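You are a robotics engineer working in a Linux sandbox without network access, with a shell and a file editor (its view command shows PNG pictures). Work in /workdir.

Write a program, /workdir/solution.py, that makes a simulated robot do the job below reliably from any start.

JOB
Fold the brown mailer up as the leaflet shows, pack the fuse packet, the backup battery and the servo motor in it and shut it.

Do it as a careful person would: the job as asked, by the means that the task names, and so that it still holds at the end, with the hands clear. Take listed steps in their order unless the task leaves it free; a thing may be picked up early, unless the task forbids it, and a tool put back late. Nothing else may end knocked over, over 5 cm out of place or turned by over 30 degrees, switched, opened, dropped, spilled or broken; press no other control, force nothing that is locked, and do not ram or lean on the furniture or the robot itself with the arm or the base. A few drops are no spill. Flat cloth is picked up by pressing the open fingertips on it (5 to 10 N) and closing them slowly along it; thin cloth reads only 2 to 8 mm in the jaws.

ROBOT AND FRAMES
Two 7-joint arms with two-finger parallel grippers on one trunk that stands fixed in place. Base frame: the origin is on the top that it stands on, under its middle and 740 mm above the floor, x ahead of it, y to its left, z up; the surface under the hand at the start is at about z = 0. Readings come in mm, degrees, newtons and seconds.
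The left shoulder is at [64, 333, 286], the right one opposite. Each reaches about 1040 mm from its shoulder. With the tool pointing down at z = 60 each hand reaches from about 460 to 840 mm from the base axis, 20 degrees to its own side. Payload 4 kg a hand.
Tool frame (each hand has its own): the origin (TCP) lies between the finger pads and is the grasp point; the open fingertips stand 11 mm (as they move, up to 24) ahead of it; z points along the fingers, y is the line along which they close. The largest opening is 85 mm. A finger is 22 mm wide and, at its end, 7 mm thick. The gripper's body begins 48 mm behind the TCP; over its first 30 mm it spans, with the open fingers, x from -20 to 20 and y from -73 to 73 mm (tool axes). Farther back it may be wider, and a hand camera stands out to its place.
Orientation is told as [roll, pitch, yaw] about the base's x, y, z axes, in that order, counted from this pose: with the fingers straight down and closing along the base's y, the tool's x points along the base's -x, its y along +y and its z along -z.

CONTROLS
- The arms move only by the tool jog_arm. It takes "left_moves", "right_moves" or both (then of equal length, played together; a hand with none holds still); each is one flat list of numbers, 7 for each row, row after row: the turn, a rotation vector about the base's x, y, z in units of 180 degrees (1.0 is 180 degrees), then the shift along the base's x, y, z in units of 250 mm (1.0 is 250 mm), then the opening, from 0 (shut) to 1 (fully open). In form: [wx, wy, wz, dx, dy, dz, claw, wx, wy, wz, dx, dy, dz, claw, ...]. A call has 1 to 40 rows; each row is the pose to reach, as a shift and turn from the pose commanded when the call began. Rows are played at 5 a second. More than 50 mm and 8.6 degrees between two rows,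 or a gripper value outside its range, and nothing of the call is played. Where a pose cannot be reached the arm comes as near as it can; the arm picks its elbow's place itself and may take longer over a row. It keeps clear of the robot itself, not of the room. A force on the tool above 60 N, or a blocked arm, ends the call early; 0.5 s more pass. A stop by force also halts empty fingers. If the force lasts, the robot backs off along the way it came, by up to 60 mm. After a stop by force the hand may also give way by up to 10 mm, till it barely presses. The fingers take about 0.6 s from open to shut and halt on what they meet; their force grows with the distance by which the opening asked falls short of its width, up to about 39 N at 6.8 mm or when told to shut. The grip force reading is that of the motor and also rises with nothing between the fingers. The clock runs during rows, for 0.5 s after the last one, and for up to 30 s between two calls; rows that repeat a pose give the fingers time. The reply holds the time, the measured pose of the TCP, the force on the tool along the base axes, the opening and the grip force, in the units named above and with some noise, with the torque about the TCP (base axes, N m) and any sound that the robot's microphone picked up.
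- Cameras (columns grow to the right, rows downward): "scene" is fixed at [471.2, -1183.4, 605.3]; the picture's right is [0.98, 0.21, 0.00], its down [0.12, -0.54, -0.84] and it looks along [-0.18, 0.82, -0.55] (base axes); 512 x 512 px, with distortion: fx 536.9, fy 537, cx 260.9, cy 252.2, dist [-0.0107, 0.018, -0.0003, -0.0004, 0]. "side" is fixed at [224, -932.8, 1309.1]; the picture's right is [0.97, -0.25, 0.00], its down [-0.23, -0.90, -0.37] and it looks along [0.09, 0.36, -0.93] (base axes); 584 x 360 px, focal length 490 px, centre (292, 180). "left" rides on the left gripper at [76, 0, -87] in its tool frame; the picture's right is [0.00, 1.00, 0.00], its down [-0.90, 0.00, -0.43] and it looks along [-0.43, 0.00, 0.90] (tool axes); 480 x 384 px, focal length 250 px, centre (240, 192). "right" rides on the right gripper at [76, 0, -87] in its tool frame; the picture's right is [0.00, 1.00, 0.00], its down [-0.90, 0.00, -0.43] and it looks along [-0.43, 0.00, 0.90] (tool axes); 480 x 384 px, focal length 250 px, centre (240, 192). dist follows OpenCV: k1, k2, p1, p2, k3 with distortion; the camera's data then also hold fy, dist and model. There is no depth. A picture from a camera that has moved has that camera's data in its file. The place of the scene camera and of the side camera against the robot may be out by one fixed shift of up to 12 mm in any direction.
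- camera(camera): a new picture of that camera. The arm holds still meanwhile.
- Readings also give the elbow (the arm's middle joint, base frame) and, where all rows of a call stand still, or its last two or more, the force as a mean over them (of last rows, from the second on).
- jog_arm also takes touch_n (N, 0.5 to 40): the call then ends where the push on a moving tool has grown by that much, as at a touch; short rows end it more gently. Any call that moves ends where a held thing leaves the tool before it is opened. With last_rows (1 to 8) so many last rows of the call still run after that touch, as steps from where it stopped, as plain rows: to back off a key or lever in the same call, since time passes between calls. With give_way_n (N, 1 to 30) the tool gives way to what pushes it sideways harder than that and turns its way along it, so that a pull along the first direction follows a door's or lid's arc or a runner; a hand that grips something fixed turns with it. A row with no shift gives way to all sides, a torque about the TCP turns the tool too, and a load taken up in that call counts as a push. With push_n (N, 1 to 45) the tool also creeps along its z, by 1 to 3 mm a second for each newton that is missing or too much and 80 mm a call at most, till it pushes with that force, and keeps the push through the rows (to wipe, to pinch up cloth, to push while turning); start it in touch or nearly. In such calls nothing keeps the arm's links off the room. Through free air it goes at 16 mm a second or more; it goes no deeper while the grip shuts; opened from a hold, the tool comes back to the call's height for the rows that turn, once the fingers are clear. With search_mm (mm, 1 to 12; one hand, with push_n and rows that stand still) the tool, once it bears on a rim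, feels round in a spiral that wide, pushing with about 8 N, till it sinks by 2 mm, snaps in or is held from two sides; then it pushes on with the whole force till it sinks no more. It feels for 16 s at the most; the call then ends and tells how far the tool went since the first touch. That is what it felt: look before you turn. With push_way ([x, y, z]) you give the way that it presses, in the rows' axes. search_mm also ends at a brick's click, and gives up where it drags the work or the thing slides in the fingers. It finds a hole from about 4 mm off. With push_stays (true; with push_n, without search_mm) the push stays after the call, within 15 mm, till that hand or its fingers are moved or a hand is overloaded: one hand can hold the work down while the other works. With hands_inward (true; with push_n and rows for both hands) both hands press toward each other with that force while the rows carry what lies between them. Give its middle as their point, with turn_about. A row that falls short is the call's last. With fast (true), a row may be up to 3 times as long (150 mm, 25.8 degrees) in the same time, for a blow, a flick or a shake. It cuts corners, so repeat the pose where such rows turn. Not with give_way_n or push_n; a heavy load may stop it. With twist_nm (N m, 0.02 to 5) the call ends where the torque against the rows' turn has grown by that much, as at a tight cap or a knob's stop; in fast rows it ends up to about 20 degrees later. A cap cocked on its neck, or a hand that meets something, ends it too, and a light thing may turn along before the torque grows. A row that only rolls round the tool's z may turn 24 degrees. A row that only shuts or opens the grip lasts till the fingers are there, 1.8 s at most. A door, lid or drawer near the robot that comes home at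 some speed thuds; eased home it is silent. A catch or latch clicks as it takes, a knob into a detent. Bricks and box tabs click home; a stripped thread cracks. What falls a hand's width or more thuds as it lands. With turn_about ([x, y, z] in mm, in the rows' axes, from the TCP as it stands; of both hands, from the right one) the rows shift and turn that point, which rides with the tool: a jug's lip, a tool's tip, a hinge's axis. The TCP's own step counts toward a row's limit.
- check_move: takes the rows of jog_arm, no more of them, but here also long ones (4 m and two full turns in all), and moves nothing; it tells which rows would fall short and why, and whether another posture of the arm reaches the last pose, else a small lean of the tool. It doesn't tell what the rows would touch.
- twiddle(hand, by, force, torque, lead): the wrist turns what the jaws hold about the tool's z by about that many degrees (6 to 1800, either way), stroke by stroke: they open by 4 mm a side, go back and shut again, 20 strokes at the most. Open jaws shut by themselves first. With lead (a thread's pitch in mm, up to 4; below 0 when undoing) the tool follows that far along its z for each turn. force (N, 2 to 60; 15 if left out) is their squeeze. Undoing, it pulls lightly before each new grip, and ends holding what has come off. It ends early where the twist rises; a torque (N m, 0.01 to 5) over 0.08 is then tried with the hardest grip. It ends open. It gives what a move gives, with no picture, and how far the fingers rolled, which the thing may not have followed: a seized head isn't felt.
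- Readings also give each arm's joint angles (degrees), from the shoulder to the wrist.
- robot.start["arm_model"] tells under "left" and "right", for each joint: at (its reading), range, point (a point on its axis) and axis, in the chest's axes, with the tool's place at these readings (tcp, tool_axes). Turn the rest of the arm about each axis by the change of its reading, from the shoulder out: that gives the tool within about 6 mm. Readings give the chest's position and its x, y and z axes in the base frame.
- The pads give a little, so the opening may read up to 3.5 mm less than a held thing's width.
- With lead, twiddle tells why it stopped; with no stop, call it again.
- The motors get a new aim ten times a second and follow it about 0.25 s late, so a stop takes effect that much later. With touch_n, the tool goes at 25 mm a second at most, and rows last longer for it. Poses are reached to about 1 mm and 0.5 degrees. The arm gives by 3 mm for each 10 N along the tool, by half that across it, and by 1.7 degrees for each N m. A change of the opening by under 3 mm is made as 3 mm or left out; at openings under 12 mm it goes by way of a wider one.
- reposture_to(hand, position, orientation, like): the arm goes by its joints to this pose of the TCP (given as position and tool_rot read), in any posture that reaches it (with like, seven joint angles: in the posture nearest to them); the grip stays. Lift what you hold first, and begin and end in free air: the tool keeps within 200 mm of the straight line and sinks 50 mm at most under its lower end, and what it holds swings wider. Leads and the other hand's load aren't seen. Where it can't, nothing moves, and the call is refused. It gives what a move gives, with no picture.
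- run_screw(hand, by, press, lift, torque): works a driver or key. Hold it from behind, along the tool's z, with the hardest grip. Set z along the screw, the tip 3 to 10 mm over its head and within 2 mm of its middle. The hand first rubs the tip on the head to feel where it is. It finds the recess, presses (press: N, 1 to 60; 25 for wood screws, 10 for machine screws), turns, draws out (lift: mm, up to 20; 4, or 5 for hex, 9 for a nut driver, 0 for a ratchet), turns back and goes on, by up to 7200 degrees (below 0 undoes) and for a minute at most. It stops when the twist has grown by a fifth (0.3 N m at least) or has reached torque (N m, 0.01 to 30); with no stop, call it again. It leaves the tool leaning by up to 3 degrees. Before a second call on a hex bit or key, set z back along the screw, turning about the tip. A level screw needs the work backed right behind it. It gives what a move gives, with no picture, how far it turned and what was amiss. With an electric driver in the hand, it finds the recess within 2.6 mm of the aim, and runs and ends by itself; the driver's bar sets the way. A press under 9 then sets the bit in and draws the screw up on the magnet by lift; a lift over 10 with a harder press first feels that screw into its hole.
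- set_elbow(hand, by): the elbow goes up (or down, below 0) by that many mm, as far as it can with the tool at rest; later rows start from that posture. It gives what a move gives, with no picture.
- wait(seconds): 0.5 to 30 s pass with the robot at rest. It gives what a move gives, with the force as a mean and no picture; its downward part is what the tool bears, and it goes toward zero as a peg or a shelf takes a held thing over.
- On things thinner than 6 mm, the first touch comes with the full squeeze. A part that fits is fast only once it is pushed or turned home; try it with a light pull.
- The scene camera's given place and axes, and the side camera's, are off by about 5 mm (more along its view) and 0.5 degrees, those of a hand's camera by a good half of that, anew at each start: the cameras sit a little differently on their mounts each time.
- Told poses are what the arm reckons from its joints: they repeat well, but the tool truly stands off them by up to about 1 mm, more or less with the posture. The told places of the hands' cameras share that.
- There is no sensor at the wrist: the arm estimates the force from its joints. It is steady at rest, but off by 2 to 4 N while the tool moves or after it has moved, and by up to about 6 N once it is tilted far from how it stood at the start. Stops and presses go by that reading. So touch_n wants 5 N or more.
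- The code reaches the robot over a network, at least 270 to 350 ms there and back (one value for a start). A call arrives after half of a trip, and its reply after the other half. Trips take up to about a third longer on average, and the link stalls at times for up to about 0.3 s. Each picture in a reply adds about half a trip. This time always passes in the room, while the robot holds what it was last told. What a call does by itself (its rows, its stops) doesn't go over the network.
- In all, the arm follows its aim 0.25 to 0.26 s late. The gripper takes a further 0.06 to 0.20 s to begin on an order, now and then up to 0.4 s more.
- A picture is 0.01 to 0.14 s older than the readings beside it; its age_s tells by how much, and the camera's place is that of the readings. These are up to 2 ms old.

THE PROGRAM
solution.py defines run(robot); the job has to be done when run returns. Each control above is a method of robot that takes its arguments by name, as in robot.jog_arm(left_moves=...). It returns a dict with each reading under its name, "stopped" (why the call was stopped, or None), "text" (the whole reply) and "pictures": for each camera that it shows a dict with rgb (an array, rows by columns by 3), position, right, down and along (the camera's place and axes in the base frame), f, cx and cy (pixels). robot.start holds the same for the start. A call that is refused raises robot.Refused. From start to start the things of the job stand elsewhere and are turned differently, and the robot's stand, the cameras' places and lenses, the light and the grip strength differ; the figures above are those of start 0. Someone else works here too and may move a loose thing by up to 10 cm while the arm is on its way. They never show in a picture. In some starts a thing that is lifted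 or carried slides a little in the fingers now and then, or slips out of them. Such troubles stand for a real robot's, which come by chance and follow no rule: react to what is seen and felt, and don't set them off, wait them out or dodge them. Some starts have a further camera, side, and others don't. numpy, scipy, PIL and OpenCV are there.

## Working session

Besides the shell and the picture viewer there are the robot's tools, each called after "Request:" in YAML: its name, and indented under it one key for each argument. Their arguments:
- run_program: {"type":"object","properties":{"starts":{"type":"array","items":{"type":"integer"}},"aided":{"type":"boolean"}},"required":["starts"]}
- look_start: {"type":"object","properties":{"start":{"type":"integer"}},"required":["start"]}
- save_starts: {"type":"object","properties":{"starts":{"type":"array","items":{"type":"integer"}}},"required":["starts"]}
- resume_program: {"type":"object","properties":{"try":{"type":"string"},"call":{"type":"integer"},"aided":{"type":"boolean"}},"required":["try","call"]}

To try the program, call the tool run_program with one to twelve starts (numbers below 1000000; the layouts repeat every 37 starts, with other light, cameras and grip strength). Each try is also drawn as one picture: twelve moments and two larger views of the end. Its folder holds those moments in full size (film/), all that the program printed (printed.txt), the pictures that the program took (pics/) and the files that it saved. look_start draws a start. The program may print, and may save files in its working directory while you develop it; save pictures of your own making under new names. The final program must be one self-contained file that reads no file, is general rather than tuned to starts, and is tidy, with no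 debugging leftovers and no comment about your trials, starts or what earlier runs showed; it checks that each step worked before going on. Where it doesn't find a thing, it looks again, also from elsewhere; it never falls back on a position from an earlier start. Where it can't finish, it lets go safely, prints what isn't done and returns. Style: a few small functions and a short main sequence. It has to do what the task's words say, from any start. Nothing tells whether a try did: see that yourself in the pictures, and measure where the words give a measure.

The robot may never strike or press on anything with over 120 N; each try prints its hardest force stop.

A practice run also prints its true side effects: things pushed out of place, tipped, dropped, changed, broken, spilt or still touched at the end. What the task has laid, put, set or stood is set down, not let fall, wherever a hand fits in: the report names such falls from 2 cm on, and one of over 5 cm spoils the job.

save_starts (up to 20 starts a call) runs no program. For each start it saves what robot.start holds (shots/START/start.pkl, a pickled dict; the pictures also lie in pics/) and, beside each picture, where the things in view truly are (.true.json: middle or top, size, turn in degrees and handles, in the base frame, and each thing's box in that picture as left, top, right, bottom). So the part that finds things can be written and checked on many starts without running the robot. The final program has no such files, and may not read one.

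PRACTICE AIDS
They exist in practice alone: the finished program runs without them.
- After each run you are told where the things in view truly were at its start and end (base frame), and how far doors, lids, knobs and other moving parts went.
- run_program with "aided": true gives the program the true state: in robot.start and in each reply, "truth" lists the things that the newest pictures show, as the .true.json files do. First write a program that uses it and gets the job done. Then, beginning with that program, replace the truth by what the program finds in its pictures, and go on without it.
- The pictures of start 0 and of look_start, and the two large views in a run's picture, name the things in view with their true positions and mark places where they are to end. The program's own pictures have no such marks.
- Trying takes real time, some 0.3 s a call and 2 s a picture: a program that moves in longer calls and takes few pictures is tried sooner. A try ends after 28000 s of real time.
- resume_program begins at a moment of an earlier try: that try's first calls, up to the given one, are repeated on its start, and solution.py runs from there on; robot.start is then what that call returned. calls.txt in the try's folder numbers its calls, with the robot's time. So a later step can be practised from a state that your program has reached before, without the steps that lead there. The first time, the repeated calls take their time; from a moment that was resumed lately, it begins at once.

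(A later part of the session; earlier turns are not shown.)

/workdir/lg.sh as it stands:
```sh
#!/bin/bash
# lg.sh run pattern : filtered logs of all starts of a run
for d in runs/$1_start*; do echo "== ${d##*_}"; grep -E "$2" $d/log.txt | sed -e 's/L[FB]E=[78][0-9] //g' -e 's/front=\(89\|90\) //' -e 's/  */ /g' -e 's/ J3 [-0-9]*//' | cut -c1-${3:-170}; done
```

View /workdir/v/a.png

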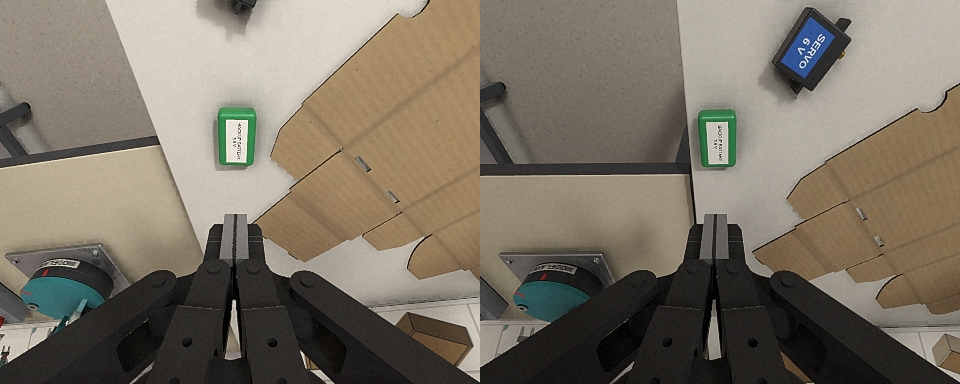

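Request:
run_program:
  starts: [49,50,51,52,53,54,55,56]
  aided: true

```text
start 49: the program ran to its end; ended at 739 s after 312 calls; force stops 0; side effects: none; picture: runs/074_start49/film.png
truly, at the start (base frame, mm): brown mailer middle [271.0, -450.0, 2.0], turned -71.0 degrees; fuse packet middle [633.0, -412.0, 9.0], turned 100.0 degrees; brown mailer inside top [275.0, -449.0, 3.0], turned -71.0 degrees; backup battery middle [510.0, -593.0, 9.0], turned -163.0 degrees; servo motor middle [536.0, -507.0, 9.0], turned -83.0 degrees; leaflet middle [519.0, -95.0, 133.0], turned -38.0 degrees; brown mailer right lid wing middle [474.0, -498.0, 2.0], turned to 0.0 degrees (shut 90.0, open 0.0); brown mailer right back ear middle [392.0, -536.0, 2.0], turned to 0.0 degrees (shut 90.0, open 0.0); brown mailer right inner wall middle [335.0, -639.0, 2.0], turned to 0.0 degrees (shut 90.0, open 0.0); brown mailer right wall top middle [324.0, -607.0, 2.0], turned to 0.0 degrees (shut 90.0, open 0.0); brown mailer right outer wall middle [312.0, -574.0, 2.0], turned to -0.0 degrees (shut 90.0, open 0.0); brown mailer lid middle [438.0, -394.0, 2.0], turned to -0.0 degrees (shut 90.0, open 0.0); brown mailer back wall middle [355.0, -422.0, 2.0], turned to -0.0 degrees (shut 90.0, open 0.0); brown mailer tuck flap middle [517.0, -367.0, 2.0], turned to -0.0 degrees (shut 90.0, open 0.0); model arm forearm middle [820.0, -670.0, 213.0], turned to -0.0 degrees (shut -15.0, open 95.0); model arm hand middle [820.0, -682.0, 270.0], turned to -0.0 degrees (shut -15.0, open 90.0)
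truly, at the end (base frame, mm): brown mailer middle [418.0, -298.0, 2.0], turned -49.0 degrees; fuse packet middle [381.0, -257.0, 12.0], turned 41.0 degrees; brown mailer inside top [421.0, -295.0, 3.0], turned -49.0 degrees; backup battery middle [452.0, -337.0, 12.0], turned -139.0 degrees; servo motor middle [426.0, -293.0, 12.0], turned -139.0 degrees; pink cloth middle [146.0, -24.0, 17.0], its own corners [[87.0, -79.0, 1.0], [165.0, -61.0, 1.0], [229.0, 74.0, 1.0], [116.0, 59.0, 6.0]], 26% lying open; brown mailer right wall top middle [480.0, -370.0, 65.0], turned to 81.1 degrees (shut 90.0, open 0.0); brown mailer right front ear middle [456.0, -391.0, 32.0], turned to 89.5 degrees (shut 90.0, open 0.0); brown mailer right lid wing middle [474.0, -361.0, 39.0], turned to 95.5 degrees (shut 90.0, open 0.0); brown mailer lid middle [419.0, -297.0, 62.0], turned to 91.2 degrees (shut 90.0, open 0.0); brown mailer right inner wall middle [478.0, -367.0, 35.0], turned to 98.1 degrees (shut 90.0, open 0.0); brown mailer front wall middle [374.0, -335.0, 33.0], turned to 89.2 degrees (shut 90.0, open 0.0); brown mailer right outer wall middle [483.0, -372.0, 33.0], turned to 89.6 degrees (shut 90.0, open 0.0); brown mailer tuck flap middle [377.0, -333.0, 32.0], turned to 88.4 degrees (shut 90.0, open 0.0); brown mailer left wall top middle [357.0, -225.0, 64.0], turned to 93.4 degrees (shut 90.0, open 0.0); blue cloth middle [-11.0, -152.0, 23.0], its own corners [[-11.0, -145.0, 1.0], [40.0, -192.0, 1.0], [78.0, -187.0, 3.0], [-72.0, -102.0, 16.0]], 18% lying open
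truly, parts that move: brown mailer right lid wing turns from 90 (shut) to 0 (open) degrees: 0 at the start, -0.3 to 172 on the way, 95.5 at the end; brown mailer right back ear turns from 90 (shut) to 0 (open) degrees: 0 at the start, -36.9 to 146.9 on the way, 89.5 at the end; brown mailer right inner wall turns from 90 (shut) to 0 (open) degrees: 0 at the start, 0 to 125.7 on the way, 98.1 at the end; brown mailer right wall top turns from 90 (shut) to 0 (open) degrees: 0 at the start, -0.6 to 85 on the way, 81.1 at the end; brown mailer right outer wall turns from 90 (shut) to 0 (open) degrees: -0 at the start, -0 to 90.5 on the way, 89.6 at the end; brown mailer lid turns from 90 (shut) to 0 (open) degrees: -0 at the start, -10.3 to 91.2 on the way, 91.2 at the end; brown mailer back wall turns from 90 (shut) to 0 (open) degrees: -0 at the start, -0 to 150.4 on the way, 91.2 at the end; brown mailer tuck flap turns from 90 (shut) to 0 (open) degrees: -0 at the start, -0 to 116.3 on the way, 88.4 at the end

start 50: the program ran to its end; ended at 854 s after 364 calls; force stops 2, the hardest at 60 N; side effects: none; picture: runs/074_start50/film.png
truly, at the start (base frame, mm): brown mailer middle [239.0, -376.0, 2.0], turned -50.0 degrees; fuse packet middle [545.0, -521.0, 9.0], turned 40.0 degrees; brown mailer inside top [242.0, -373.0, 3.0], turned -50.0 degrees; backup battery middle [431.0, -678.0, 9.0], turned -41.0 degrees; servo motor middle [476.0, -577.0, 9.0], turned -93.0 degrees; leaflet middle [580.0, -153.0, 133.0], turned -45.0 degrees; brown mailer right inner wall middle [367.0, -528.0, 2.0], turned to 0.0 degrees (shut 90.0, open 0.0); brown mailer right wall top middle [345.0, -502.0, 2.0], turned to 0.0 degrees (shut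 90.0, open 0.0); brown mailer right back ear middle [384.0, -412.0, 2.0], turned to 0.0 degrees (shut 90.0, open 0.0); brown mailer right outer wall middle [322.0, -475.0, 2.0], turned to -0.0 degrees (shut 90.0, open 0.0); brown mailer right lid wing middle [445.0, -347.0, 2.0], turned to 0.0 degrees (shut 90.0, open 0.0); brown mailer right front ear middle [249.0, -524.0, 2.0], turned to -0.0 degrees (shut 90.0, open 0.0); brown mailer tuck flap middle [438.0, -209.0, 2.0], turned to -0.0 degrees (shut 90.0, open 0.0); brown mailer back wall middle [307.0, -319.0, 2.0], turned to -0.0 degrees (shut 90.0, open 0.0); brown mailer lid middle [374.0, -262.0, 2.0], turned to -0.0 degrees (shut 90.0, open 0.0); model arm forearm middle [820.0, -670.0, 213.0], turned to -0.0 degrees (shut -15.0, open 95.0)
truly, at the end (base frame, mm): brown mailer middle [412.0, -308.0, 2.0], turned -50.0 degrees; fuse packet middle [376.0, -266.0, 12.0], turned 39.0 degrees; brown mailer inside top [415.0, -306.0, 3.0], turned -50.0 degrees; backup battery middle [444.0, -347.0, 12.0], turned -141.0 degrees; servo motor middle [420.0, -302.0, 12.0], turned -141.0 degrees; pink cloth middle [146.0, -24.0, 17.0], its own corners [[87.0, -79.0, 1.0], [165.0, -61.0, 1.0], [229.0, 74.0, 1.0], [116.0, 59.0, 6.0]], 26% lying open; brown mailer right wall top middle [473.0, -381.0, 65.0], turned to 87.4 degrees (shut 90.0, open 0.0); brown mailer right front ear middle [448.0, -402.0, 32.0], turned to 89.5 degrees (shut 90.0, open 0.0); brown mailer right lid wing middle [467.0, -373.0, 39.0], turned to 95.6 degrees (shut 90.0, open 0.0); brown mailer lid middle [412.0, -308.0, 62.0], turned to 91.2 degrees (shut 90.0, open 0.0); brown mailer right outer wall middle [475.0, -384.0, 33.0], turned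 to 89.6 degrees (shut 90.0, open 0.0); brown mailer right inner wall middle [471.0, -378.0, 34.0], turned to 91.9 degrees (shut 90.0, open 0.0); brown mailer front wall middle [368.0, -345.0, 33.0], turned to 89.2 degrees (shut 90.0, open 0.0); brown mailer tuck flap middle [370.0, -343.0, 32.0], turned to 88.4 degrees (shut 90.0, open 0.0); brown mailer left wall top middle [351.0, -235.0, 64.0], turned to 94.3 degrees (shut 90.0, open 0.0); brown mailer right back ear middle [497.0, -361.0, 31.0], turned to 89.5 degrees (shut 90.0, open 0.0)
truly, parts that move: brown mailer right inner wall turns from 90 (shut) to 0 (open) degrees: 0 at the start, 0 to 129.4 on the way, 91.9 at the end; brown mailer right wall top turns from 90 (shut) to 0 (open) degrees: 0 at the start, -1.5 to 94.8 on the way, 87.4 at the end; brown mailer right back ear turns from 90 (shut) to 0 (open) degrees: 0 at the start, -41.6 to 146.6 on the way, 89.5 at the end; brown mailer right outer wall turns from 90 (shut) to 0 (open) degrees: -0 at the start, -0 to 90.4 on the way, 89.6 at the end; brown mailer right lid wing turns from 90 (shut) to 0 (open) degrees: 0 at the start, -1 to 171.5 on the way, 95.6 at the end; brown mailer right front ear turns from 90 (shut) to 0 (open) degrees: -0 at the start, -9.8 to 153.6 on the way, 89.5 at the end; brown mailer tuck flap turns from 90 (shut) to 0 (open) degrees: -0 at the start, -0 to 115.7 on the way, 88.4 at the end; brown mailer back wall turns from 90 (shut) to 0 (open) degrees: -0 at the start, -0 to 151.6 on the way, 91.2 at the end

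start 51: the program ran to its end; ended at 856 s after 395 calls; force stops 1, the hardest at 70 N; side effects: none; picture: runs/074_start51/film.png
truly, at the start (base frame, mm): brown mailer middle [242.0, -384.0, 2.0], turned -37.0 degrees; fuse packet middle [429.0, -658.0, 9.0], turned 7.0 degrees; brown mailer inside top [245.0, -381.0, 3.0], turned -37.0 degrees; backup battery middle [511.0, -369.0, 9.0], turned -111.0 degrees; servo motor middle [329.0, -632.0, 9.0], turned -10.0 degrees; brown mailer right inner wall middle [401.0, -504.0, 2.0], turned to 0.0 degrees (shut 90.0, open 0.0); brown mailer right wall top middle [374.0, -483.0, 2.0], turned to 0.0 degrees (shut 90.0, open 0.0); brown mailer right outer wall middle [346.0, -462.0, 2.0], turned to -0.0 degrees (shut 90.0, open 0.0); brown mailer right back ear middle [391.0, -387.0, 2.0], turned to 0.0 degrees (shut 90.0, open 0.0); brown mailer right front ear middle [285.0, -526.0, 2.0], turned to -0.0 degrees (shut 90.0, open 0.0); brown mailer right lid wing middle [437.0, -309.0, 2.0], turned to 0.0 degrees (shut 90.0, open 0.0); leaflet middle [585.0, -159.0, 133.0], turned -47.0 degrees; brown mailer back wall middle [296.0, -313.0, 2.0], turned to -0.0 degrees (shut 90.0, open 0.0); brown mailer tuck flap middle [400.0, -176.0, 2.0], turned to -0.0 degrees (shut 90.0, open 0.0); brown mailer front wall middle [189.0, -454.0, 2.0], turned to 0.0 degrees (shut 90.0, open 0.0); brown mailer left lid wing middle [261.0, -176.0, 2.0], turned to 0.0 degrees (shut 90.0, open 0.0)
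truly, at the end (base frame, mm): brown mailer middle [406.0, -292.0, 2.0], turned -50.0 degrees; fuse packet middle [371.0, -248.0, 12.0], turned 40.0 degrees; brown mailer inside top [409.0, -289.0, 3.0], turned -50.0 degrees; backup battery middle [442.0, -332.0, 12.0], turned -137.0 degrees; servo motor middle [416.0, -289.0, 12.0], turned -141.0 degrees; brown mailer tuck flap middle [429.0, -272.0, 191.0], turned to 55.0 degrees (shut 90.0, open 0.0); brown mailer right lid wing middle [507.0, -346.0, 120.0], turned to 35.0 degrees (shut 90.0, open 0.0); pink cloth middle [146.0, -24.0, 17.0], its own corners [[87.0, -79.0, 1.0], [165.0, -61.0, 1.0], [229.0, 74.0, 1.0], [116.0, 59.0, 6.0]], 26% lying open; brown mailer right wall top middle [467.0, -365.0, 64.0], turned to 93.9 degrees (shut 90.0, open 0.0); brown mailer left lid wing middle [377.0, -205.0, 120.0], turned to 94.8 degrees (shut 90.0, open 0.0); brown mailer lid middle [449.0, -256.0, 120.0], turned to 2.9 degrees (shut 90.0, open 0.0); brown mailer right outer wall middle [469.0, -367.0, 33.0], turned to 89.6 degrees (shut 90.0, open 0.0); brown mailer left wall top middle [345.0, -218.0, 64.0], turned to 92.1 degrees (shut 90.0, open 0.0); brown mailer front wall middle [362.0, -328.0, 33.0], turned to 90.3 degrees (shut 90.0, open 0.0); brown mailer right back ear middle [492.0, -344.0, 32.0], turned to 89.5 degrees (shut 90.0, open 0.0); brown mailer left outer wall middle [343.0, -216.0, 33.0], turned to 89.6 degrees (shut 90.0, open 0.0)
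truly, parts that move: brown mailer right inner wall turns from 90 (shut) to 0 (open) degrees: 0 at the start, 0 to 126.7 on the way, 85.5 at the end; brown mailer right wall top turns from 90 (shut) to 0 (open) degrees: 0 at the start, -1.5 to 95.8 on the way, 93.9 at the end; brown mailer right outer wall turns from 90 (shut) to 0 (open) degrees: -0 at the start, -0 to 90.5 on the way, 89.6 at the end; brown mailer right back ear turns from 90 (shut) to 0 (open) degrees: 0 at the start, -35.1 to 151.2 on the way, 89.5 at the end; brown mailer right front ear turns from 90 (shut) to 0 (open) degrees: -0 at the start, -21.7 to 149.4 on the way, 89.5 at the end; brown mailer right lid wing turns from 90 (shut) to 0 (open) degrees: 0 at the start, -0.7 to 80.2 on the way, 35 at the end; brown mailer back wall turns from 90 (shut) to 0 (open) degrees: -0 at the start, -0 to 149.9 on the way, 89.4 at the end; brown mailer tuck flap turns from 90 (shut) to 0 (open) degrees: -0 at the start, -0 to 125.2 on the way, 55 at the end
Not done: shutting the lid, and what follows (the mailer does not look as it should)

start 52: the program ran to its end; ended at 723 s after 308 calls; force stops 0; side effects: none; picture: runs/074_start52/film.png
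truly, at the start (base frame, mm): brown mailer middle [276.0, -402.0, 2.0], turned -35.0 degrees; fuse packet middle [561.0, -392.0, 9.0], turned 49.0 degrees; brown mailer inside top [278.0, -398.0, 3.0], turned -35.0 degrees; backup battery middle [567.0, -521.0, 9.0], turned -160.0 degrees; servo motor middle [456.0, -636.0, 9.0], turned 7.0 degrees; leaflet middle [630.0, -192.0, 133.0], turned -47.0 degrees; brown mailer right inner wall middle [440.0, -515.0, 2.0], turned to 0.0 degrees (shut 90.0, open 0.0); brown mailer right wall top middle [412.0, -496.0, 2.0], turned to 0.0 degrees (shut 90.0, open 0.0); brown mailer right outer wall middle [383.0, -476.0, 2.0], turned to -0.0 degrees (shut 90.0, open 0.0); brown mailer right front ear middle [325.0, -542.0, 2.0], turned to -0.0 degrees (shut 90.0, open 0.0); brown mailer right back ear middle [425.0, -398.0, 2.0], turned to 0.0 degrees (shut 90.0, open 0.0); brown mailer tuck flap middle [425.0, -188.0, 2.0], turned to -0.0 degrees (shut 90.0, open 0.0); model arm hand middle [820.0, -682.0, 270.0], turned to -0.0 degrees (shut -15.0, open 90.0); model arm forearm middle [820.0, -670.0, 213.0], turned to -0.0 degrees (shut -15.0, open 95.0); brown mailer right lid wing middle [468.0, -319.0, 2.0], turned to 0.0 degrees (shut 90.0, open 0.0); model arm upper link middle [820.0, -660.0, 129.0], turned to -0.0 degrees (shut -15.0, open 55.0)
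truly, at the end (base frame, mm): brown mailer middle [411.0, -300.0, 2.0], turned -49.0 degrees; fuse packet middle [373.0, -260.0, 12.0], turned 41.0 degrees; brown mailer inside top [414.0, -297.0, 3.0], turned -49.0 degrees; backup battery middle [446.0, -337.0, 12.0], turned -138.0 degrees; servo motor middle [401.0, -304.0, 12.0], turned 42.0 degrees; pink cloth middle [146.0, -24.0, 17.0], its own corners [[87.0, -79.0, 1.0], [165.0, -61.0, 1.0], [229.0, 74.0, 1.0], [116.0, 59.0, 6.0]], 26% lying open; brown mailer right wall top middle [474.0, -372.0, 65.0], turned to 83.9 degrees (shut 90.0, open 0.0); brown mailer right front ear middle [450.0, -393.0, 32.0], turned to 89.5 degrees (shut 90.0, open 0.0); brown mailer right lid wing middle [468.0, -364.0, 39.0], turned to 93.5 degrees (shut 90.0, open 0.0); brown mailer lid middle [411.0, -300.0, 62.0], turned to 91.2 degrees (shut 90.0, open 0.0); brown mailer right inner wall middle [471.0, -369.0, 34.0], turned to 95.4 degrees (shut 90.0, open 0.0); brown mailer right outer wall middle [476.0, -374.0, 33.0], turned to 89.6 degrees (shut 90.0, open 0.0); brown mailer front wall middle [368.0, -338.0, 33.0], turned to 89.2 degrees (shut 90.0, open 0.0); brown mailer tuck flap middle [370.0, -336.0, 32.0], turned to 88.4 degrees (shut 90.0, open 0.0); brown mailer left wall top middle [349.0, -228.0, 64.0], turned to 93.2 degrees (shut 90.0, open 0.0); brown mailer right back ear middle [497.0, -351.0, 31.0], turned to 89.5 degrees (shut 90.0, open 0.0)
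truly, parts that move: brown mailer right inner wall turns from 90 (shut) to 0 (open) degrees: 0 at the start, 0 to 125.5 on the way, 95.4 at the end; brown mailer right wall top turns from 90 (shut) to 0 (open) degrees: 0 at the start, 0 to 88.2 on the way, 83.9 at the end; brown mailer right outer wall turns from 90 (shut) to 0 (open) degrees: -0 at the start, -0 to 90.6 on the way, 89.6 at the end; brown mailer right front ear turns from 90 (shut) to 0 (open) degrees: -0 at the start, -17.4 to 150.7 on the way, 89.5 at the end; brown mailer right back ear turns from 90 (shut) to 0 (open) degrees: 0 at the start, -38.4 to 147.6 on the way, 89.5 at the end; brown mailer tuck flap turns from 90 (shut) to 0 (open) degrees: -0 at the start, -0.2 to 126.1 on the way, 88.4 at the end; model arm hand turns from -15 (shut) to 90 (open) degrees: -0 at the start, -0 to -0 on the way, -0 at the end; model arm forearm turns from -15 (shut) to 95 (open) degrees: -0 at the start, -0 to -0 on the way, -0 at the end

start 53: the program ran to its end; ended at 708 s after 303 calls; force stops 0; side effects: none; picture: runs/074_start53/film.png
truly, at the start (base frame, mm): brown mailer middle [234.0, -447.0, 2.0], turned -56.0 degrees; fuse packet middle [592.0, -478.0, 9.0], turned 146.0 degrees; brown mailer inside top [237.0, -445.0, 3.0], turned -56.0 degrees; backup battery middle [493.0, -496.0, 9.0], turned -173.0 degrees; servo motor middle [479.0, -639.0, 9.0], turned 164.0 degrees; leaflet middle [563.0, -122.0, 133.0], turned -41.0 degrees; brown mailer right lid wing middle [443.0, -439.0, 2.0], turned to 0.0 degrees (shut 90.0, open 0.0); brown mailer right back ear middle [374.0, -498.0, 2.0], turned to 0.0 degrees (shut 90.0, open 0.0); brown mailer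 lid middle [380.0, -348.0, 2.0], turned to -0.0 degrees (shut 90.0, open 0.0); brown mailer back wall middle [308.0, -397.0, 2.0], turned to -0.0 degrees (shut 90.0, open 0.0); brown mailer right outer wall middle [307.0, -555.0, 2.0], turned to -0.0 degrees (shut 90.0, open 0.0); brown mailer right wall top middle [327.0, -584.0, 2.0], turned to 0.0 degrees (shut 90.0, open 0.0); brown mailer right inner wall middle [346.0, -612.0, 2.0], turned to 0.0 degrees (shut 90.0, open 0.0); brown mailer tuck flap middle [450.0, -301.0, 2.0], turned to -0.0 degrees (shut 90.0, open 0.0); pink cloth middle [146.0, -24.0, 17.0], its own corners [[87.0, -79.0, 1.0], [165.0, -61.0, 1.0], [229.0, 74.0, 1.0], [116.0, 59.0, 6.0]], 26% lying open; brown mailer left lid wing middle [319.0, -257.0, 2.0], turned to 0.0 degrees (shut 90.0, open 0.0)
truly, at the end (base frame, mm): brown mailer middle [413.0, -298.0, 2.0], turned -49.0 degrees; fuse packet middle [376.0, -259.0, 12.0], turned 41.0 degrees; brown mailer inside top [416.0, -296.0, 3.0], turned -49.0 degrees; backup battery middle [447.0, -338.0, 12.0], turned -139.0 degrees; servo motor middle [404.0, -303.0, 12.0], turned 41.0 degrees; pink cloth middle [146.0, -24.0, 17.0], its own corners [[87.0, -79.0, 1.0], [165.0, -61.0, 1.0], [229.0, 74.0, 1.0], [116.0, 59.0, 6.0]], 26% lying open; brown mailer right wall top middle [475.0, -370.0, 65.0], turned to 84.0 degrees (shut 90.0, open 0.0); brown mailer right front ear middle [451.0, -391.0, 32.0], turned to 89.5 degrees (shut 90.0, open 0.0); brown mailer right lid wing middle [469.0, -362.0, 39.0], turned to 94.0 degrees (shut 90.0, open 0.0); brown mailer lid middle [413.0, -298.0, 62.0], turned to 91.1 degrees (shut 90.0, open 0.0); brown mailer right inner wall middle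 [473.0, -367.0, 34.0], turned to 95.3 degrees (shut 90.0, open 0.0); brown mailer right outer wall middle [478.0, -372.0, 33.0], turned to 89.6 degrees (shut 90.0, open 0.0); brown mailer front wall middle [369.0, -337.0, 33.0], turned to 89.2 degrees (shut 90.0, open 0.0); brown mailer tuck flap middle [371.0, -335.0, 32.0], turned to 88.5 degrees (shut 90.0, open 0.0); brown mailer left wall top middle [350.0, -227.0, 64.0], turned to 92.8 degrees (shut 90.0, open 0.0); brown mailer right back ear middle [499.0, -349.0, 31.0], turned to 89.5 degrees (shut 90.0, open 0.0)
truly, parts that move: brown mailer right lid wing turns from 90 (shut) to 0 (open) degrees: 0 at the start, -0.9 to 169.4 on the way, 94 at the end; brown mailer right back ear turns from 90 (shut) to 0 (open) degrees: 0 at the start, -38 to 145.1 on the way, 89.5 at the end; brown mailer lid turns from 90 (shut) to 0 (open) degrees: -0 at the start, -11.3 to 91.2 on the way, 91.1 at the end; brown mailer back wall turns from 90 (shut) to 0 (open) degrees: -0 at the start, -0 to 150.7 on the way, 91.2 at the end; brown mailer right outer wall turns from 90 (shut) to 0 (open) degrees: -0 at the start, -0 to 90.4 on the way, 89.6 at the end; brown mailer right wall top turns from 90 (shut) to 0 (open) degrees: 0 at the start, 0 to 87.7 on the way, 84 at the end; brown mailer right inner wall turns from 90 (shut) to 0 (open) degrees: 0 at the start, 0 to 127.1 on the way, 95.3 at the end; brown mailer tuck flap turns from 90 (shut) to 0 (open) degrees: -0 at the start, -0 to 127.5 on the way, 88.5 at the end

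start 54: the program ran to its end; ended at 570 s after 255 calls; force stops 0; side effects: none; picture: runs/074_start54/film.png
truly, at the start (base frame, mm): brown mailer middle [399.0, -441.0, 2.0], turned 44.0 degrees; fuse packet middle [547.0, -599.0, 9.0], turned -3.0 degrees; brown mailer inside top [396.0, -438.0, 3.0], turned 44.0 degrees; backup battery middle [648.0, -528.0, 9.0], turned 83.0 degrees; servo motor middle [577.0, -487.0, 9.0], turned 109.0 degrees; leaflet middle [547.0, -81.0, 133.0], turned -44.0 degrees; brown mailer front wall middle [461.0, -504.0, 2.0], turned to 0.0 degrees (shut 90.0, open 0.0); brown mailer left front ear middle [375.0, -588.0, 2.0], turned to -0.0 degrees (shut 90.0, open 0.0); brown mailer right front ear middle [547.0, -419.0, 2.0], turned to -0.0 degrees (shut 90.0, open 0.0); brown mailer left outer wall middle [306.0, -532.0, 2.0], turned to -0.0 degrees (shut 90.0, open 0.0); brown mailer left wall top middle [281.0, -556.0, 2.0], turned to -0.0 degrees (shut 90.0, open 0.0); brown mailer right outer wall middle [492.0, -350.0, 2.0], turned to -0.0 degrees (shut 90.0, open 0.0); model arm hand middle [820.0, -681.0, 270.0], turned to -0.0 degrees (shut -15.0, open 90.0); brown mailer back wall middle [337.0, -377.0, 2.0], turned to -0.0 degrees (shut 90.0, open 0.0); pink cloth middle [146.0, -24.0, 17.0], its own corners [[87.0, -79.0, 1.0], [165.0, -61.0, 1.0], [229.0, 74.0, 1.0], [116.0, 59.0, 6.0]], 26% lying open; brown mailer right lid wing middle [354.0, -237.0, 2.0], turned to 0.0 degrees (shut 90.0, open 0.0)
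truly, at the end (base frame, mm): brown mailer middle [432.0, -320.0, 2.0], turned -49.0 degrees; fuse packet middle [547.0, -599.0, 9.0], turned -3.0 degrees; brown mailer inside top [435.0, -317.0, 3.0], turned -49.0 degrees; backup battery middle [648.0, -528.0, 9.0], turned 83.0 degrees; servo motor middle [468.0, -661.0, 9.0], turned 45.0 degrees; brown mailer tuck flap middle [476.0, -282.0, 204.0], turned to 0.9 degrees (shut 90.0, open 0.0); pink cloth middle [146.0, -24.0, 17.0], its own corners [[87.0, -79.0, 1.0], [165.0, -61.0, 1.0], [229.0, 74.0, 1.0], [116.0, 59.0, 6.0]], 26% lying open; brown mailer right lid wing middle [547.0, -366.0, 121.0], turned to 0.0 degrees (shut 90.0, open 0.0); brown mailer right wall top middle [494.0, -392.0, 65.0], turned to 88.7 degrees (shut 90.0, open 0.0); brown mailer lid middle [476.0, -282.0, 121.0], turned to -0.9 degrees (shut 90.0, open 0.0); brown mailer right front ear middle [469.0, -413.0, 32.0], turned to 89.5 degrees (shut 90.0, open 0.0); brown mailer left lid wing middle [404.0, -198.0, 121.0], turned to 0.0 degrees (shut 90.0, open 0.0); brown mailer front wall middle [388.0, -357.0, 33.0], turned to 90.0 degrees (shut 90.0, open 0.0); brown mailer left inner wall middle [339.0, -212.0, 59.0], turned to 35.8 degrees (shut 90.0, open 0.0); brown mailer right inner wall middle [491.0, -389.0, 34.0], turned to 90.7 degrees (shut 90.0, open 0.0); brown mailer right outer wall middle [496.0, -395.0, 33.0], turned to 89.6 degrees (shut 90.0, open 0.0)
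truly, parts that move: brown mailer front wall turns from 90 (shut) to 0 (open) degrees: 0 at the start, 0 to 147 on the way, 90 at the end; brown mailer left front ear turns from 90 (shut) to 0 (open) degrees: -0 at the start, -27.9 to 148.1 on the way, 82.3 at the end; brown mailer right front ear turns from 90 (shut) to 0 (open) degrees: -0 at the start, -13 to 153.4 on the way, 89.5 at the end; brown mailer left outer wall turns from 90 (shut) to 0 (open) degrees: -0 at the start, -0.1 to 27 on the way, 22 at the end; brown mailer left wall top turns from 90 (shut) to 0 (open) degrees: -0 at the start, -0 to 116.5 on the way, 61.9 at the end; brown mailer right outer wall turns from 90 (shut) to 0 (open) degrees: -0 at the start, -0 to 90.4 on the way, 89.6 at the end; model arm hand turns from -15 (shut) to 90 (open) degrees: -0 at the start, -0 to -0 on the way, -0 at the end; brown mailer back wall turns from 90 (shut) to 0 (open) degrees: -0 at the start, -0.2 to 149.9 on the way, 90.2 at the end
Not done: locking the left wall, and what follows (the mailer does not look as it should)

start 55: the program ran to its end; ended at 720 s after 303 calls; force stops 0; side effects: none; picture: runs/074_start55/film.png
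truly, at the start (base frame, mm): brown mailer middle [350.0, -473.0, 2.0], turned -28.0 degrees; fuse packet middle [452.0, -663.0, 9.0], turned 93.0 degrees; brown mailer inside top [352.0, -469.0, 3.0], turned -28.0 degrees; backup battery middle [557.0, -424.0, 9.0], turned -27.0 degrees; servo motor middle [611.0, -486.0, 9.0], turned -3.0 degrees; leaflet middle [527.0, -86.0, 133.0], turned -40.0 degrees; brown mailer right outer wall middle [465.0, -533.0, 2.0], turned to -0.0 degrees (shut 90.0, open 0.0); brown mailer right wall top middle [496.0, -549.0, 2.0], turned to 0.0 degrees (shut 90.0, open 0.0); brown mailer right inner wall middle [527.0, -565.0, 2.0], turned to 0.0 degrees (shut 90.0, open 0.0); brown mailer right front ear middle [416.0, -606.0, 2.0], turned to -0.0 degrees (shut 90.0, open 0.0); brown mailer right back ear middle [497.0, -451.0, 2.0], turned to 0.0 degrees (shut 90.0, open 0.0); brown mailer front wall middle [309.0, -551.0, 2.0], turned to 0.0 degrees (shut 90.0, open 0.0); brown mailer back wall middle [391.0, -394.0, 2.0], turned to -0.0 degrees (shut 90.0, open 0.0); brown mailer right lid wing middle [530.0, -367.0, 2.0], turned to 0.0 degrees (shut 90.0, open 0.0); pink cloth middle [146.0, -24.0, 17.0], its own corners [[87.0, -79.0, 1.0], [165.0, -61.0, 1.0], [229.0, 74.0, 1.0], [116.0, 59.0, 6.0]], 26% lying open; brown mailer tuck flap middle [470.0, -242.0, 2.0], turned to -0.0 degrees (shut 90.0, open 0.0)
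truly, at the end (base frame, mm): brown mailer middle [404.0, -306.0, 2.0], turned -51.0 degrees; fuse packet middle [370.0, -266.0, 12.0], turned 40.0 degrees; servo motor middle [396.0, -311.0, 12.0], turned 39.0 degrees; pink cloth middle [146.0, -24.0, 17.0], its own corners [[87.0, -79.0, 1.0], [165.0, -61.0, 1.0], [229.0, 74.0, 1.0], [116.0, 59.0, 6.0]], 26% lying open; brown mailer right wall top middle [465.0, -380.0, 65.0], turned to 86.1 degrees (shut 90.0, open 0.0); brown mailer right front ear middle [440.0, -400.0, 32.0], turned to 89.5 degrees (shut 90.0, open 0.0); brown mailer right lid wing middle [459.0, -372.0, 39.0], turned to 93.1 degrees (shut 90.0, open 0.0); brown mailer right outer wall middle [467.0, -382.0, 33.0], turned to 89.6 degrees (shut 90.0, open 0.0); brown mailer right inner wall middle [462.0, -377.0, 34.0], turned to 93.3 degrees (shut 90.0, open 0.0); brown mailer lid middle [405.0, -306.0, 62.0], turned to 91.2 degrees (shut 90.0, open 0.0); brown mailer front wall middle [360.0, -343.0, 33.0], turned to 89.2 degrees (shut 90.0, open 0.0); brown mailer tuck flap middle [362.0, -341.0, 32.0], turned to 88.4 degrees (shut 90.0, open 0.0); brown mailer left wall top middle [344.0, -233.0, 65.0], turned to 84.0 degrees (shut 90.0, open 0.0); blue cloth middle [-11.0, -152.0, 23.0], its own corners [[-11.0, -145.0, 1.0], [40.0, -192.0, 1.0], [78.0, -187.0, 3.0], [-72.0, -102.0, 16.0]], 18% lying open; brown mailer left outer wall middle [342.0, -230.0, 33.0], turned to 89.6 degrees (shut 90.0, open 0.0); brown mailer left front ear middle [319.0, -253.0, 32.0], turned to 89.5 degrees (shut 90.0, open 0.0)
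truly, parts that move: brown mailer right outer wall turns from 90 (shut) to 0 (open) degrees: -0 at the start, -0.9 to 90.4 on the way, 89.6 at the end; brown mailer right wall top turns from 90 (shut) to 0 (open) degrees: 0 at the start, -0.1 to 88 on the way, 86.1 at the end; brown mailer right inner wall turns from 90 (shut) to 0 (open) degrees: 0 at the start, -0.1 to 126 on the way, 93.3 at the end; brown mailer right front ear turns from 90 (shut) to 0 (open) degrees: -0 at the start, -21.9 to 147.5 on the way, 89.5 at the end; brown mailer right back ear turns from 90 (shut) to 0 (open) degrees: 0 at the start, -37.8 to 142.9 on the way, 89.5 at the end; brown mailer front wall turns from 90 (shut) to 0 (open) degrees: 0 at the start, 0 to 144.3 on the way, 89.2 at the end; brown mailer back wall turns from 90 (shut) to 0 (open) degrees: -0 at the start, -0.1 to 150.6 on the way, 91.1 at the end; brown mailer right lid wing turns from 90 (shut) to 0 (open) degrees: 0 at the start, -0.9 to 170.4 on the way, 93.1 at the end

start 56: the program ran to its end; ended at 844 s after 368 calls; force stops 0; side effects: none; picture: runs/074_start56/film.png
truly, at the start (base frame, mm): brown mailer middle [269.0, -439.0, 2.0], turned -44.0 degrees; fuse packet middle [596.0, -482.0, 9.0], turned 109.0 degrees; brown mailer inside top [272.0, -436.0, 3.0], turned -44.0 degrees; backup battery middle [511.0, -543.0, 9.0], turned 35.0 degrees; servo motor middle [331.0, -639.0, 9.0], turned 78.0 degrees; leaflet middle [586.0, -120.0, 133.0], turned -45.0 degrees; brown mailer right back ear middle [417.0, -460.0, 2.0], turned to 0.0 degrees (shut 90.0, open 0.0); brown mailer right outer wall middle [362.0, -530.0, 2.0], turned to -0.0 degrees (shut 90.0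, open 0.0); brown mailer right wall top middle [387.0, -554.0, 2.0], turned to 0.0 degrees (shut 90.0, open 0.0); pink cloth middle [146.0, -24.0, 17.0], its own corners [[87.0, -79.0, 1.0], [165.0, -61.0, 1.0], [229.0, 74.0, 1.0], [116.0, 59.0, 6.0]], 26% lying open; brown mailer right inner wall middle [412.0, -578.0, 2.0], turned to 0.0 degrees (shut 90.0, open 0.0); brown mailer right lid wing middle [472.0, -389.0, 2.0], turned to 0.0 degrees (shut 90.0, open 0.0); brown mailer left lid wing middle [314.0, -235.0, 2.0], turned to 0.0 degrees (shut 90.0, open 0.0); brown mailer back wall middle [332.0, -375.0, 2.0], turned to -0.0 degrees (shut 90.0, open 0.0); brown mailer right front ear middle [294.0, -586.0, 2.0], turned to -0.0 degrees (shut 90.0, open 0.0); brown mailer tuck flap middle [451.0, -253.0, 2.0], turned to -0.0 degrees (shut 90.0, open 0.0)
truly, at the end (base frame, mm): brown mailer middle [413.0, -293.0, 2.0], turned -50.0 degrees; fuse packet middle [380.0, -252.0, 12.0], turned 38.0 degrees; brown mailer inside top [416.0, -291.0, 3.0], turned -50.0 degrees; backup battery middle [449.0, -334.0, 12.0], turned 40.0 degrees; servo motor middle [404.0, -299.0, 12.0], turned 42.0 degrees; brown mailer tuck flap middle [442.0, -269.0, 190.0], turned to 63.6 degrees (shut 90.0, open 0.0); brown mailer right lid wing middle [496.0, -334.0, 122.0], turned to 95.2 degrees (shut 90.0, open 0.0); pink cloth middle [146.0, -24.0, 17.0], its own corners [[87.0, -79.0, 1.0], [165.0, -61.0, 1.0], [229.0, 74.0, 1.0], [116.0, 59.0, 6.0]], 26% lying open; brown mailer right wall top middle [474.0, -366.0, 65.0], turned to 85.0 degrees (shut 90.0, open 0.0); brown mailer left lid wing middle [387.0, -205.0, 122.0], turned to 98.0 degrees (shut 90.0, open 0.0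); brown mailer left wall top middle [321.0, -185.0, 46.0], turned to 96.1 degrees (shut 90.0, open 0.0); brown mailer right front ear middle [450.0, -387.0, 32.0], turned to 89.5 degrees (shut 90.0, open 0.0); brown mailer lid middle [459.0, -255.0, 120.0], turned to -2.1 degrees (shut 90.0, open 0.0); brown mailer right outer wall middle [477.0, -369.0, 33.0], turned to 89.6 degrees (shut 90.0, open 0.0); brown mailer right inner wall middle [472.0, -363.0, 34.0], turned to 94.3 degrees (shut 90.0, open 0.0); brown mailer front wall middle [369.0, -331.0, 33.0], turned to 89.8 degrees (shut 90.0, open 0.0)
truly, parts that move: brown mailer right back ear turns from 90 (shut) to 0 (open) degrees: 0 at the start, -34.8 to 143.1 on the way, 89.5 at the end; brown mailer right outer wall turns from 90 (shut) to 0 (open) degrees: -0 at the start, -0 to 90.5 on the way, 89.6 at the end; brown mailer right wall top turns from 90 (shut) to 0 (open) degrees: 0 at the start, 0 to 87.1 on the way, 85 at the end; brown mailer right inner wall turns from 90 (shut) to 0 (open) degrees: 0 at the start, 0 to 125.5 on the way, 94.3 at the end; brown mailer right lid wing turns from 90 (shut) to 0 (open) degrees: 0 at the start, -0.4 to 170.8 on the way, 95.2 at the end; brown mailer left lid wing turns from 90 (shut) to 0 (open) degrees: 0 at the start, -7.3 to 171.5 on the way, 98 at the end; brown mailer back wall turns from 90 (shut) to 0 (open) degrees: -0 at the start, -0 to 149.9 on the way, 89.7 at the end; brown mailer right front ear turns from 90 (shut) to 0 (open) degrees: -0 at the start, -21.2 to 148.4 on the way, 89.5 at the end
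Not done: shutting the lid, and what follows (the fingers met nothing to bear on)
```

```bash
cd /workdir; ./lg.sh 074 'TROUBLE|AGAIN|confirm|stopped' 175 | cut -c1-175 | sed -e 's/|.*//' | head -90
```

```text
== start49
 #159 jog_arm ['stopped in row 16 (right hand): the held thing left the tool; the commanded pose is now the measured one']
 #187 jog_arm ['stopped in row 4 (left hand): the held thing left the tool; the commanded pose is now the measured one']
#255 t594 confirm err[-0.5 0.4 0.2] margin=1755.88 
#270 t641 confirm err[1.9 0.8 1.4] margin=439.46 
#284 t672 confirm err[2.1 1.1 0.4] margin=1719.75 
== start50
 #61 jog_arm ['stopped in row 4 (left hand): the force on the tool passed its limit at 60 N (the readings are from after the stop); the commanded pose is now the measured one'
#61 t124 TROUBLE what=raising the front wall why=a hand was held up (stopped in row 4 (left hand): the force on the tool passed its limit at 60 N (the readings are from after 
#76 t154 AGAIN what=raising the front wall 
 #84 jog_arm ['stopped in row 4 (left hand): the force on the tool passed its limit at 60 N (the readings are from after the stop); the commanded pose is now the measured one'
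#84 t174 TROUBLE what=raising the front wall why=a hand was held up (stopped in row 4 (left hand): the force on the tool passed its limit at 60 N (the readings are from after 
#99 t203 AGAIN what=raising the front wall 
#307 t711 confirm err[ 2.3 1.2 -0.3] margin=2181.18 
#322 t756 confirm err[5.5 1.3 0.5] margin=902.28 
#336 t787 confirm err[ 3.5 -0.6 0.4] margin=1733.24 
== start51
 #158 jog_arm ['stopped in row 16 (right hand): the held thing left the tool; the commanded pose is now the measured one']
#253 t586 confirm err[ 2.9 -1.5 -0.4] tilt 1 margin=2054.13 
#268 t632 confirm err[ 2.3 -0. 0.4] margin=1207.96 
#282 t661 confirm err[ 2.6 0.1 -0.1] margin=1758.51 
 #294 jog_arm ['stopped in row 9 (right hand): the force on the tool passed its limit at 70 N (the readings are from after the stop); the commanded pose is now the measured on
#294 t698 TROUBLE what=shutting the lid why=a hand was held up (stopped in row 9 (right hand): the force on the tool passed its limit at 70 N (the readings are from after the 
#309 t728 AGAIN what=shutting the lid 
#317 t739 TROUBLE what=shutting the lid why=the mailer does not look as it should 
#332 t760 AGAIN what=shutting the lid 
#338 t772 TROUBLE what=shutting the lid why=the jaws missed the wall 
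#353 t795 AGAIN what=shutting the lid 
#368 t818 TROUBLE what=shutting the lid why=the mailer does not look as it should 
#383 t840 AGAIN what=shutting the lid 
== start52
 #145 jog_arm ['stopped in row 16 (right hand): the held thing left the tool; the commanded pose is now the measured one']
 #147 jog_arm ['stopped in row 4 (right hand): the held thing left the tool; the commanded pose is now the measured one']
 #174 jog_arm ['stopped in row 4 (left hand): the held thing left the tool; the commanded pose is now the measured one']
#251 t581 confirm err[1.9 0.2 0.2] margin=1935.56 
#266 t626 confirm err[ 3.8 1.4 -0. ] margin=713.77 
#280 t658 confirm err[ 2.5 -0.8 -0.7] margin=1673.93 
== start53
#246 t571 confirm err[-0.7 0.7 -0.2] margin=1823.31 
#261 t615 confirm err[-0.5 0. 0.8] margin=433.1 
#275 t645 confirm err[ 0. -0.1 0.1] margin=1758.73 
== start54
 #137 jog_arm ['stopped in row 5 (right hand): the held thing left the tool; the commanded pose is now the measured one']
 #171 jog_arm ['stopped in row 3 (left hand): the held thing left the tool; the commanded pose is now the measured one']
#174 t446 AGAIN what=locking the left wall 
#182 t456 TROUBLE what=locking the left wall why=the mailer does not look as it should 
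#197 t483 AGAIN what=locking the left wall 
#205 t496 TROUBLE what=locking the left wall why=the mailer does not look as it should 
#220 t518 AGAIN what=locking the left wall 
#228 t531 TROUBLE what=locking the left wall why=the mailer does not look as it should 
#243 t554 AGAIN what=locking the left wall 
== start55
 #178 jog_arm ['stopped in row 4 (left hand): the held thing left the tool; the commanded pose is now the measured one']
 #190 jog_arm ['heard: click, click', 'stopped in row 6 (left hand): the held thing left the tool; the commanded pose is now the measured one']
#246 t576 confirm err[-0.6 -0.8 0.1] margin=2122.38 
#261 t622 confirm err[0.9 1.6 0.1] margin=639.31 
#275 t653 confirm err[-0. 0.1 -0.3] margin=1611.94 
== start56
 #181 jog_arm ['stopped in row 4 (left hand): the held thing left the tool; the commanded pose is now the measured one']
 #193 jog_arm ['stopped in row 1 (left hand): the held thing left the tool; the commanded pose is now the measured one']
#249 t570 confirm err[-1.4 -0. 0.4] margin=1706.04 
#264 t615 confirm err[-1.3 1. 0.5] margin=281.97 
#278 t646 confirm err[-1.8 -0. 0.4] margin=1136.58 
#284 t662 TROUBLE what=shutting the lid why=the fingers met nothing to bear on 
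#299 t697 AGAIN what=shutting the lid 
#303 t712 TROUBLE what=shutting the lid why=the fingers met nothing to bear on 
#318 t741 AGAIN what=shutting the lid 
#322 t756 TROUBLE what=shutting the lid why=the fingers met nothing to bear on 
#337 t784 AGAIN what=shutting the lid 
#341 t800 TROUBLE what=shutting the lid why=the fingers met nothing to bear on 
#356 t828 AGAIN what=shutting the lid 
```

```bash
cd /workdir; f(){ awk -v a=$2 -v b=$3 '{s=$1; sub("#","",s); if (s+0>=a && s+0<=b) print}' runs/$1/log.txt | sed -e 's/L[FB]E=[78][0-9] //g' -e 's/R[FB]E=\(89\|90\) //g' -e 's/front=\(89\|90\) //' -e 's/  */ /g' -e 's/ J3 [-0-9]*//' | cut -c1-${4:-200}; }; declare -f f > fn.sh; echo 50; f 074_start50 50 110; echo 51;  f 074_start51 283 310; echo 54; f 074_start54 155 182; echo 56; f 074_start56 172 203
```

```text
50
#52 t104 dragged err[ 2.4 -6.3 6. ] short=70.39 | 
#55 t107 inspect err[2.4 1.7 0.1] share=0.88 | 
 #61 jog_arm ['stopped in row 4 (left hand): the force on the tool passed its limit at 60 N (the readings are from after the stop); the commanded pose is now the measured one']
#61 t124 TROUBLE what=raising the front wall why=a hand was held up (stopped in row 4 (left hand): the force on the tool passed its limit at 60 N (the readings are from after the stop); the commanded 
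#76 t154 AGAIN what=raising the front wall | 
#78 t157 inspect err[ 2.5 0.9 -0.2] share=0.84 | 
 #84 jog_arm ['stopped in row 4 (left hand): the force on the tool passed its limit at 60 N (the readings are from after the stop); the commanded pose is now the measured one']
#84 t174 TROUBLE what=raising the front wall why=a hand was held up (stopped in row 4 (left hand): the force on the tool passed its limit at 60 N (the readings are from after the stop); the commanded 
#99 t203 AGAIN what=raising the front wall | 
#101 t206 inspect err[ 1.7 0.8 -0.4] share=0.87 | 
#107 t224 edge err[5.3 1.3 1.6] | | r [ 74 -117 0] F[ 1 -16 0] gap 0.0 o[35 35 4]
#108 t229 lifted err[5.3 1.3 1.6] | front=70 | r [ 70 -77 54] F[-1 -5 1] gap 0.0
#110 t243 over err[6. 0.5 1.6] | front=140 LFE=-10 RFE=-10
51
#286 t670 inspect err[1.8 1.2 0.3] share=0.94 | LFE=90 LIW=86 LLW=95 LWT=93 RIW=87 RLW=44 RWT=92 tuck=67
#291 t688 hooked err[1.8 1.2 0.3] | back=90 LBE=90 LFE=90 LIW=87 LLW=95 LOW=90 LWT=93 lid=6 RLW=44 RWT=92 tuck=111 | r [ 26 54 155] F[ 2 -1 2] gap 36.4
#292 t692 t67 err[ 0.2 -18.9 -8.7] | back=91 LBE=90 LFE=90 LIW=87 LLW=95 LOW=90 LWT=93 lid=28 RLW=36 RWT=96 tuck=125 | r [ 29 11 104] F[ 1 15 26] gap 55.6
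 #294 jog_arm ['stopped in row 9 (right hand): the force on the tool passed its limit at 70 N (the readings are from after the stop); the commanded pose is now the measured one']
#294 t698 TROUBLE what=shutting the lid why=a hand was held up (stopped in row 9 (right hand): the force on the tool passed its limit at 70 N (the readings are from after the stop); the commanded pose
#309 t728 AGAIN what=shutting the lid | LLW=95 LWT=92 lid=8 RIW=85 RLW=35 ROW=90 RWT=95 tuck=70
54
#155 t395 inspect err[2.7 4.2 0.5] share=0.77 left wall=-0.27 left inner wall=-1.58 | back=88 RIW=88 ROW=90 RWT=92
#160 t409 curl err[-2.1 1.1 -0.1] | LIW=97 LOW=2 LWT=10 RIW=88 ROW=90 RWT=91 | l [-155 -18 55] F[-2 -1 0] gap 52.0 o[ 65 -57 38]
#162 t413 pinch gap=3.2 | LFE=57 LIW=82 LOW=2 LWT=7 RIW=89 ROW=90 RWT=91
#163 t417 swing err[19.8 2.2 -0.1] tilt 13 | front=86 LFE=60 LIW=13 LOW=13 LWT=92 RIW=89 ROW=90 RWT=90 | l [-105 -17 98] F[-22 5 1] gap 17.3
#165 t421 rest err[ 7.9 0.5 -0.1] tilt 7 | LFE=59 LIW=32 LWT=49 RIW=89 ROW=90 RWT=90 | l [-146 -18 138] F[-2 -1 -1] gap 24.0
#167 t429 up err[39.8 1.1 -0.1] tilt 6 | front=84 LFE=65 LIW=43 LOW=21 LWT=80 RIW=90 ROW=90 RWT=89 | l [-115 -15 46] F[-20 1 -2] gap 50.9
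#168 t434 down err[35.5 0.8 -0.1] tilt 5 | LIW=7 LOW=27 LWT=116 RIW=91 ROW=90 RWT=89 | l [-103 -18 31] F[-14 1 20] gap 59.2
#169 t436 shut err[34.9 0. -0.1] tilt 5 | LIW=40 LOW=12 LWT=102 RIW=91 ROW=90 RWT=89 | l [-94 -18 19] F[-4 -1 9] gap 58.4
 #171 jog_arm ['stopped in row 3 (left hand): the held thing left the tool; the commanded pose is now the measured one']
#174 t446 AGAIN what=locking the left wall | LIW=36 LOW=22 LWT=62 RIW=91 ROW=90 RWT=89
#176 t447 inspect err[ 0.4 -75.2 2.5] share=0.31 left wall=45.0 left inner wall=66.0 | LIW=36 LWT=62 RIW=91 ROW=90 RWT=89
#178 t450 inspect err[ -0.8 -29.1 0. ] share=0.24 left wall=45.0 left inner wall=66.0 | LIW=36 LOW=22 LWT=62 RWT=89
#180 t453 inspect err[ -0.3 -73.8 1.6] share=0.32 left wall=45.0 left inner wall=66.0 | LIW=36 LWT=62 RIW=91 ROW=90 RWT=89
#182 t456 inspect err[ -0.8 -23. -0.1] share=0.27 left wall=45.0 left inner wall=66.0 | LIW=36 LOW=22 LWT=62 RWT=89
#182 t456 TROUBLE what=locking the left wall why=the mailer does not look as it should | LIW=36 LOW=22 LWT=62 RWT=89
56
#173 t405 pinch gap=2.8 | back=88 RIW=92 ROW=90 RWT=87
#175 t410 inspect err[-0.3 3. 0.8] share=0.73 left wall=5.25 left inner wall=-10.8 | back=88 RIW=92 ROW=90 RWT=87
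#180 t423 curl err[-3.2 -0. 0.2] | LIW=100 LWT=8 RIW=92 ROW=90 RWT=87 | l [-154 -18 56] F[-1 -2 3] gap 50.8 o[ 65 -58 38]
 #181 jog_arm ['stopped in row 4 (left hand): the held thing left the tool; the commanded pose is now the measured one']
#183 t428 pinch gap=2.8 | front=91 LFE=55 LIW=82 LOW=3 LWT=6 RIW=92 ROW=90 RWT=87
#184 t432 swing err[17.3 1.1 -0.8] tilt 13 | front=87 LFE=57 LIW=-37 LOW=10 LWT=127 RIW=93 ROW=90 RWT=87 | l [-121 -14 96] F[-30 4 0] gap 4.5
#186 t436 rest err[-6.8 0.3 0.2] tilt 10 | LFE=57 LIW=5 LWT=70 RIW=93 ROW=90 RWT=87 | l [-150 -18 137] F[0 0 0] gap 24.0
#188 t444 up err[ 0.2 1. -0.8] tilt 9 | LBE=169 LFE=172 LIW=28 LOW=59 LWT=98 RIW=93 ROW=90 RWT=86 | l [-106 -19 51] F[-8 -1 2] gap 46.5
#189 t448 down err[ 0.2 1. -0.8] tilt 1 | LBE=170 LFE=170 LIW=60 LOW=88 LWT=100 RIW=93 ROW=90 RWT=86 | l [-100 -19 21] F[-2 -3 3] gap 26.5
#190 t450 shut err[ 1. 0.3 -0.8] | LBE=133 LFE=147 LIW=107 LOW=88 LWT=74 RIW=93 ROW=90 RWT=86 | l [-95 -20 17] F[-5 -2 9] gap 8.8
 #191 jog_arm ['heard: click, click']
#192 t455 astride err[ 0.2 1. -0.8] tilt 1 | LBE=133 LFE=133 LIW=98 LOW=87 LWT=83 RIW=93 ROW=90 RWT=86 | l [-95 34 27] F[-3 -1 2] gap 12.0
 #193 jog_arm ['stopped in row 1 (left hand): the held thing left the tool; the commanded pose is now the measured one']
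#193 t456 latched err[ 0.2 1. -0.8] tilt 1 clicks=4 | LBE=132 LFE=133 LIW=98 LOW=86 LWT=83 RIW=93 ROW=90 RWT=86 | l [-95 33 27] F[-1 -1 1] gap 12.0 o[ 66 -58 38]
#199 t468 inspect err[-1.9 -0.7 -0.2] share=0.65 | back=88 LFE=110 LWT=96 RIW=93 RWT=86
#199 t468 packed err[241.4 151.7 -87. ] name=fuse packet score=0.01
#201 t472 sight err[-1.4 0.9 0. ] name=fuse packet score=0.67
```

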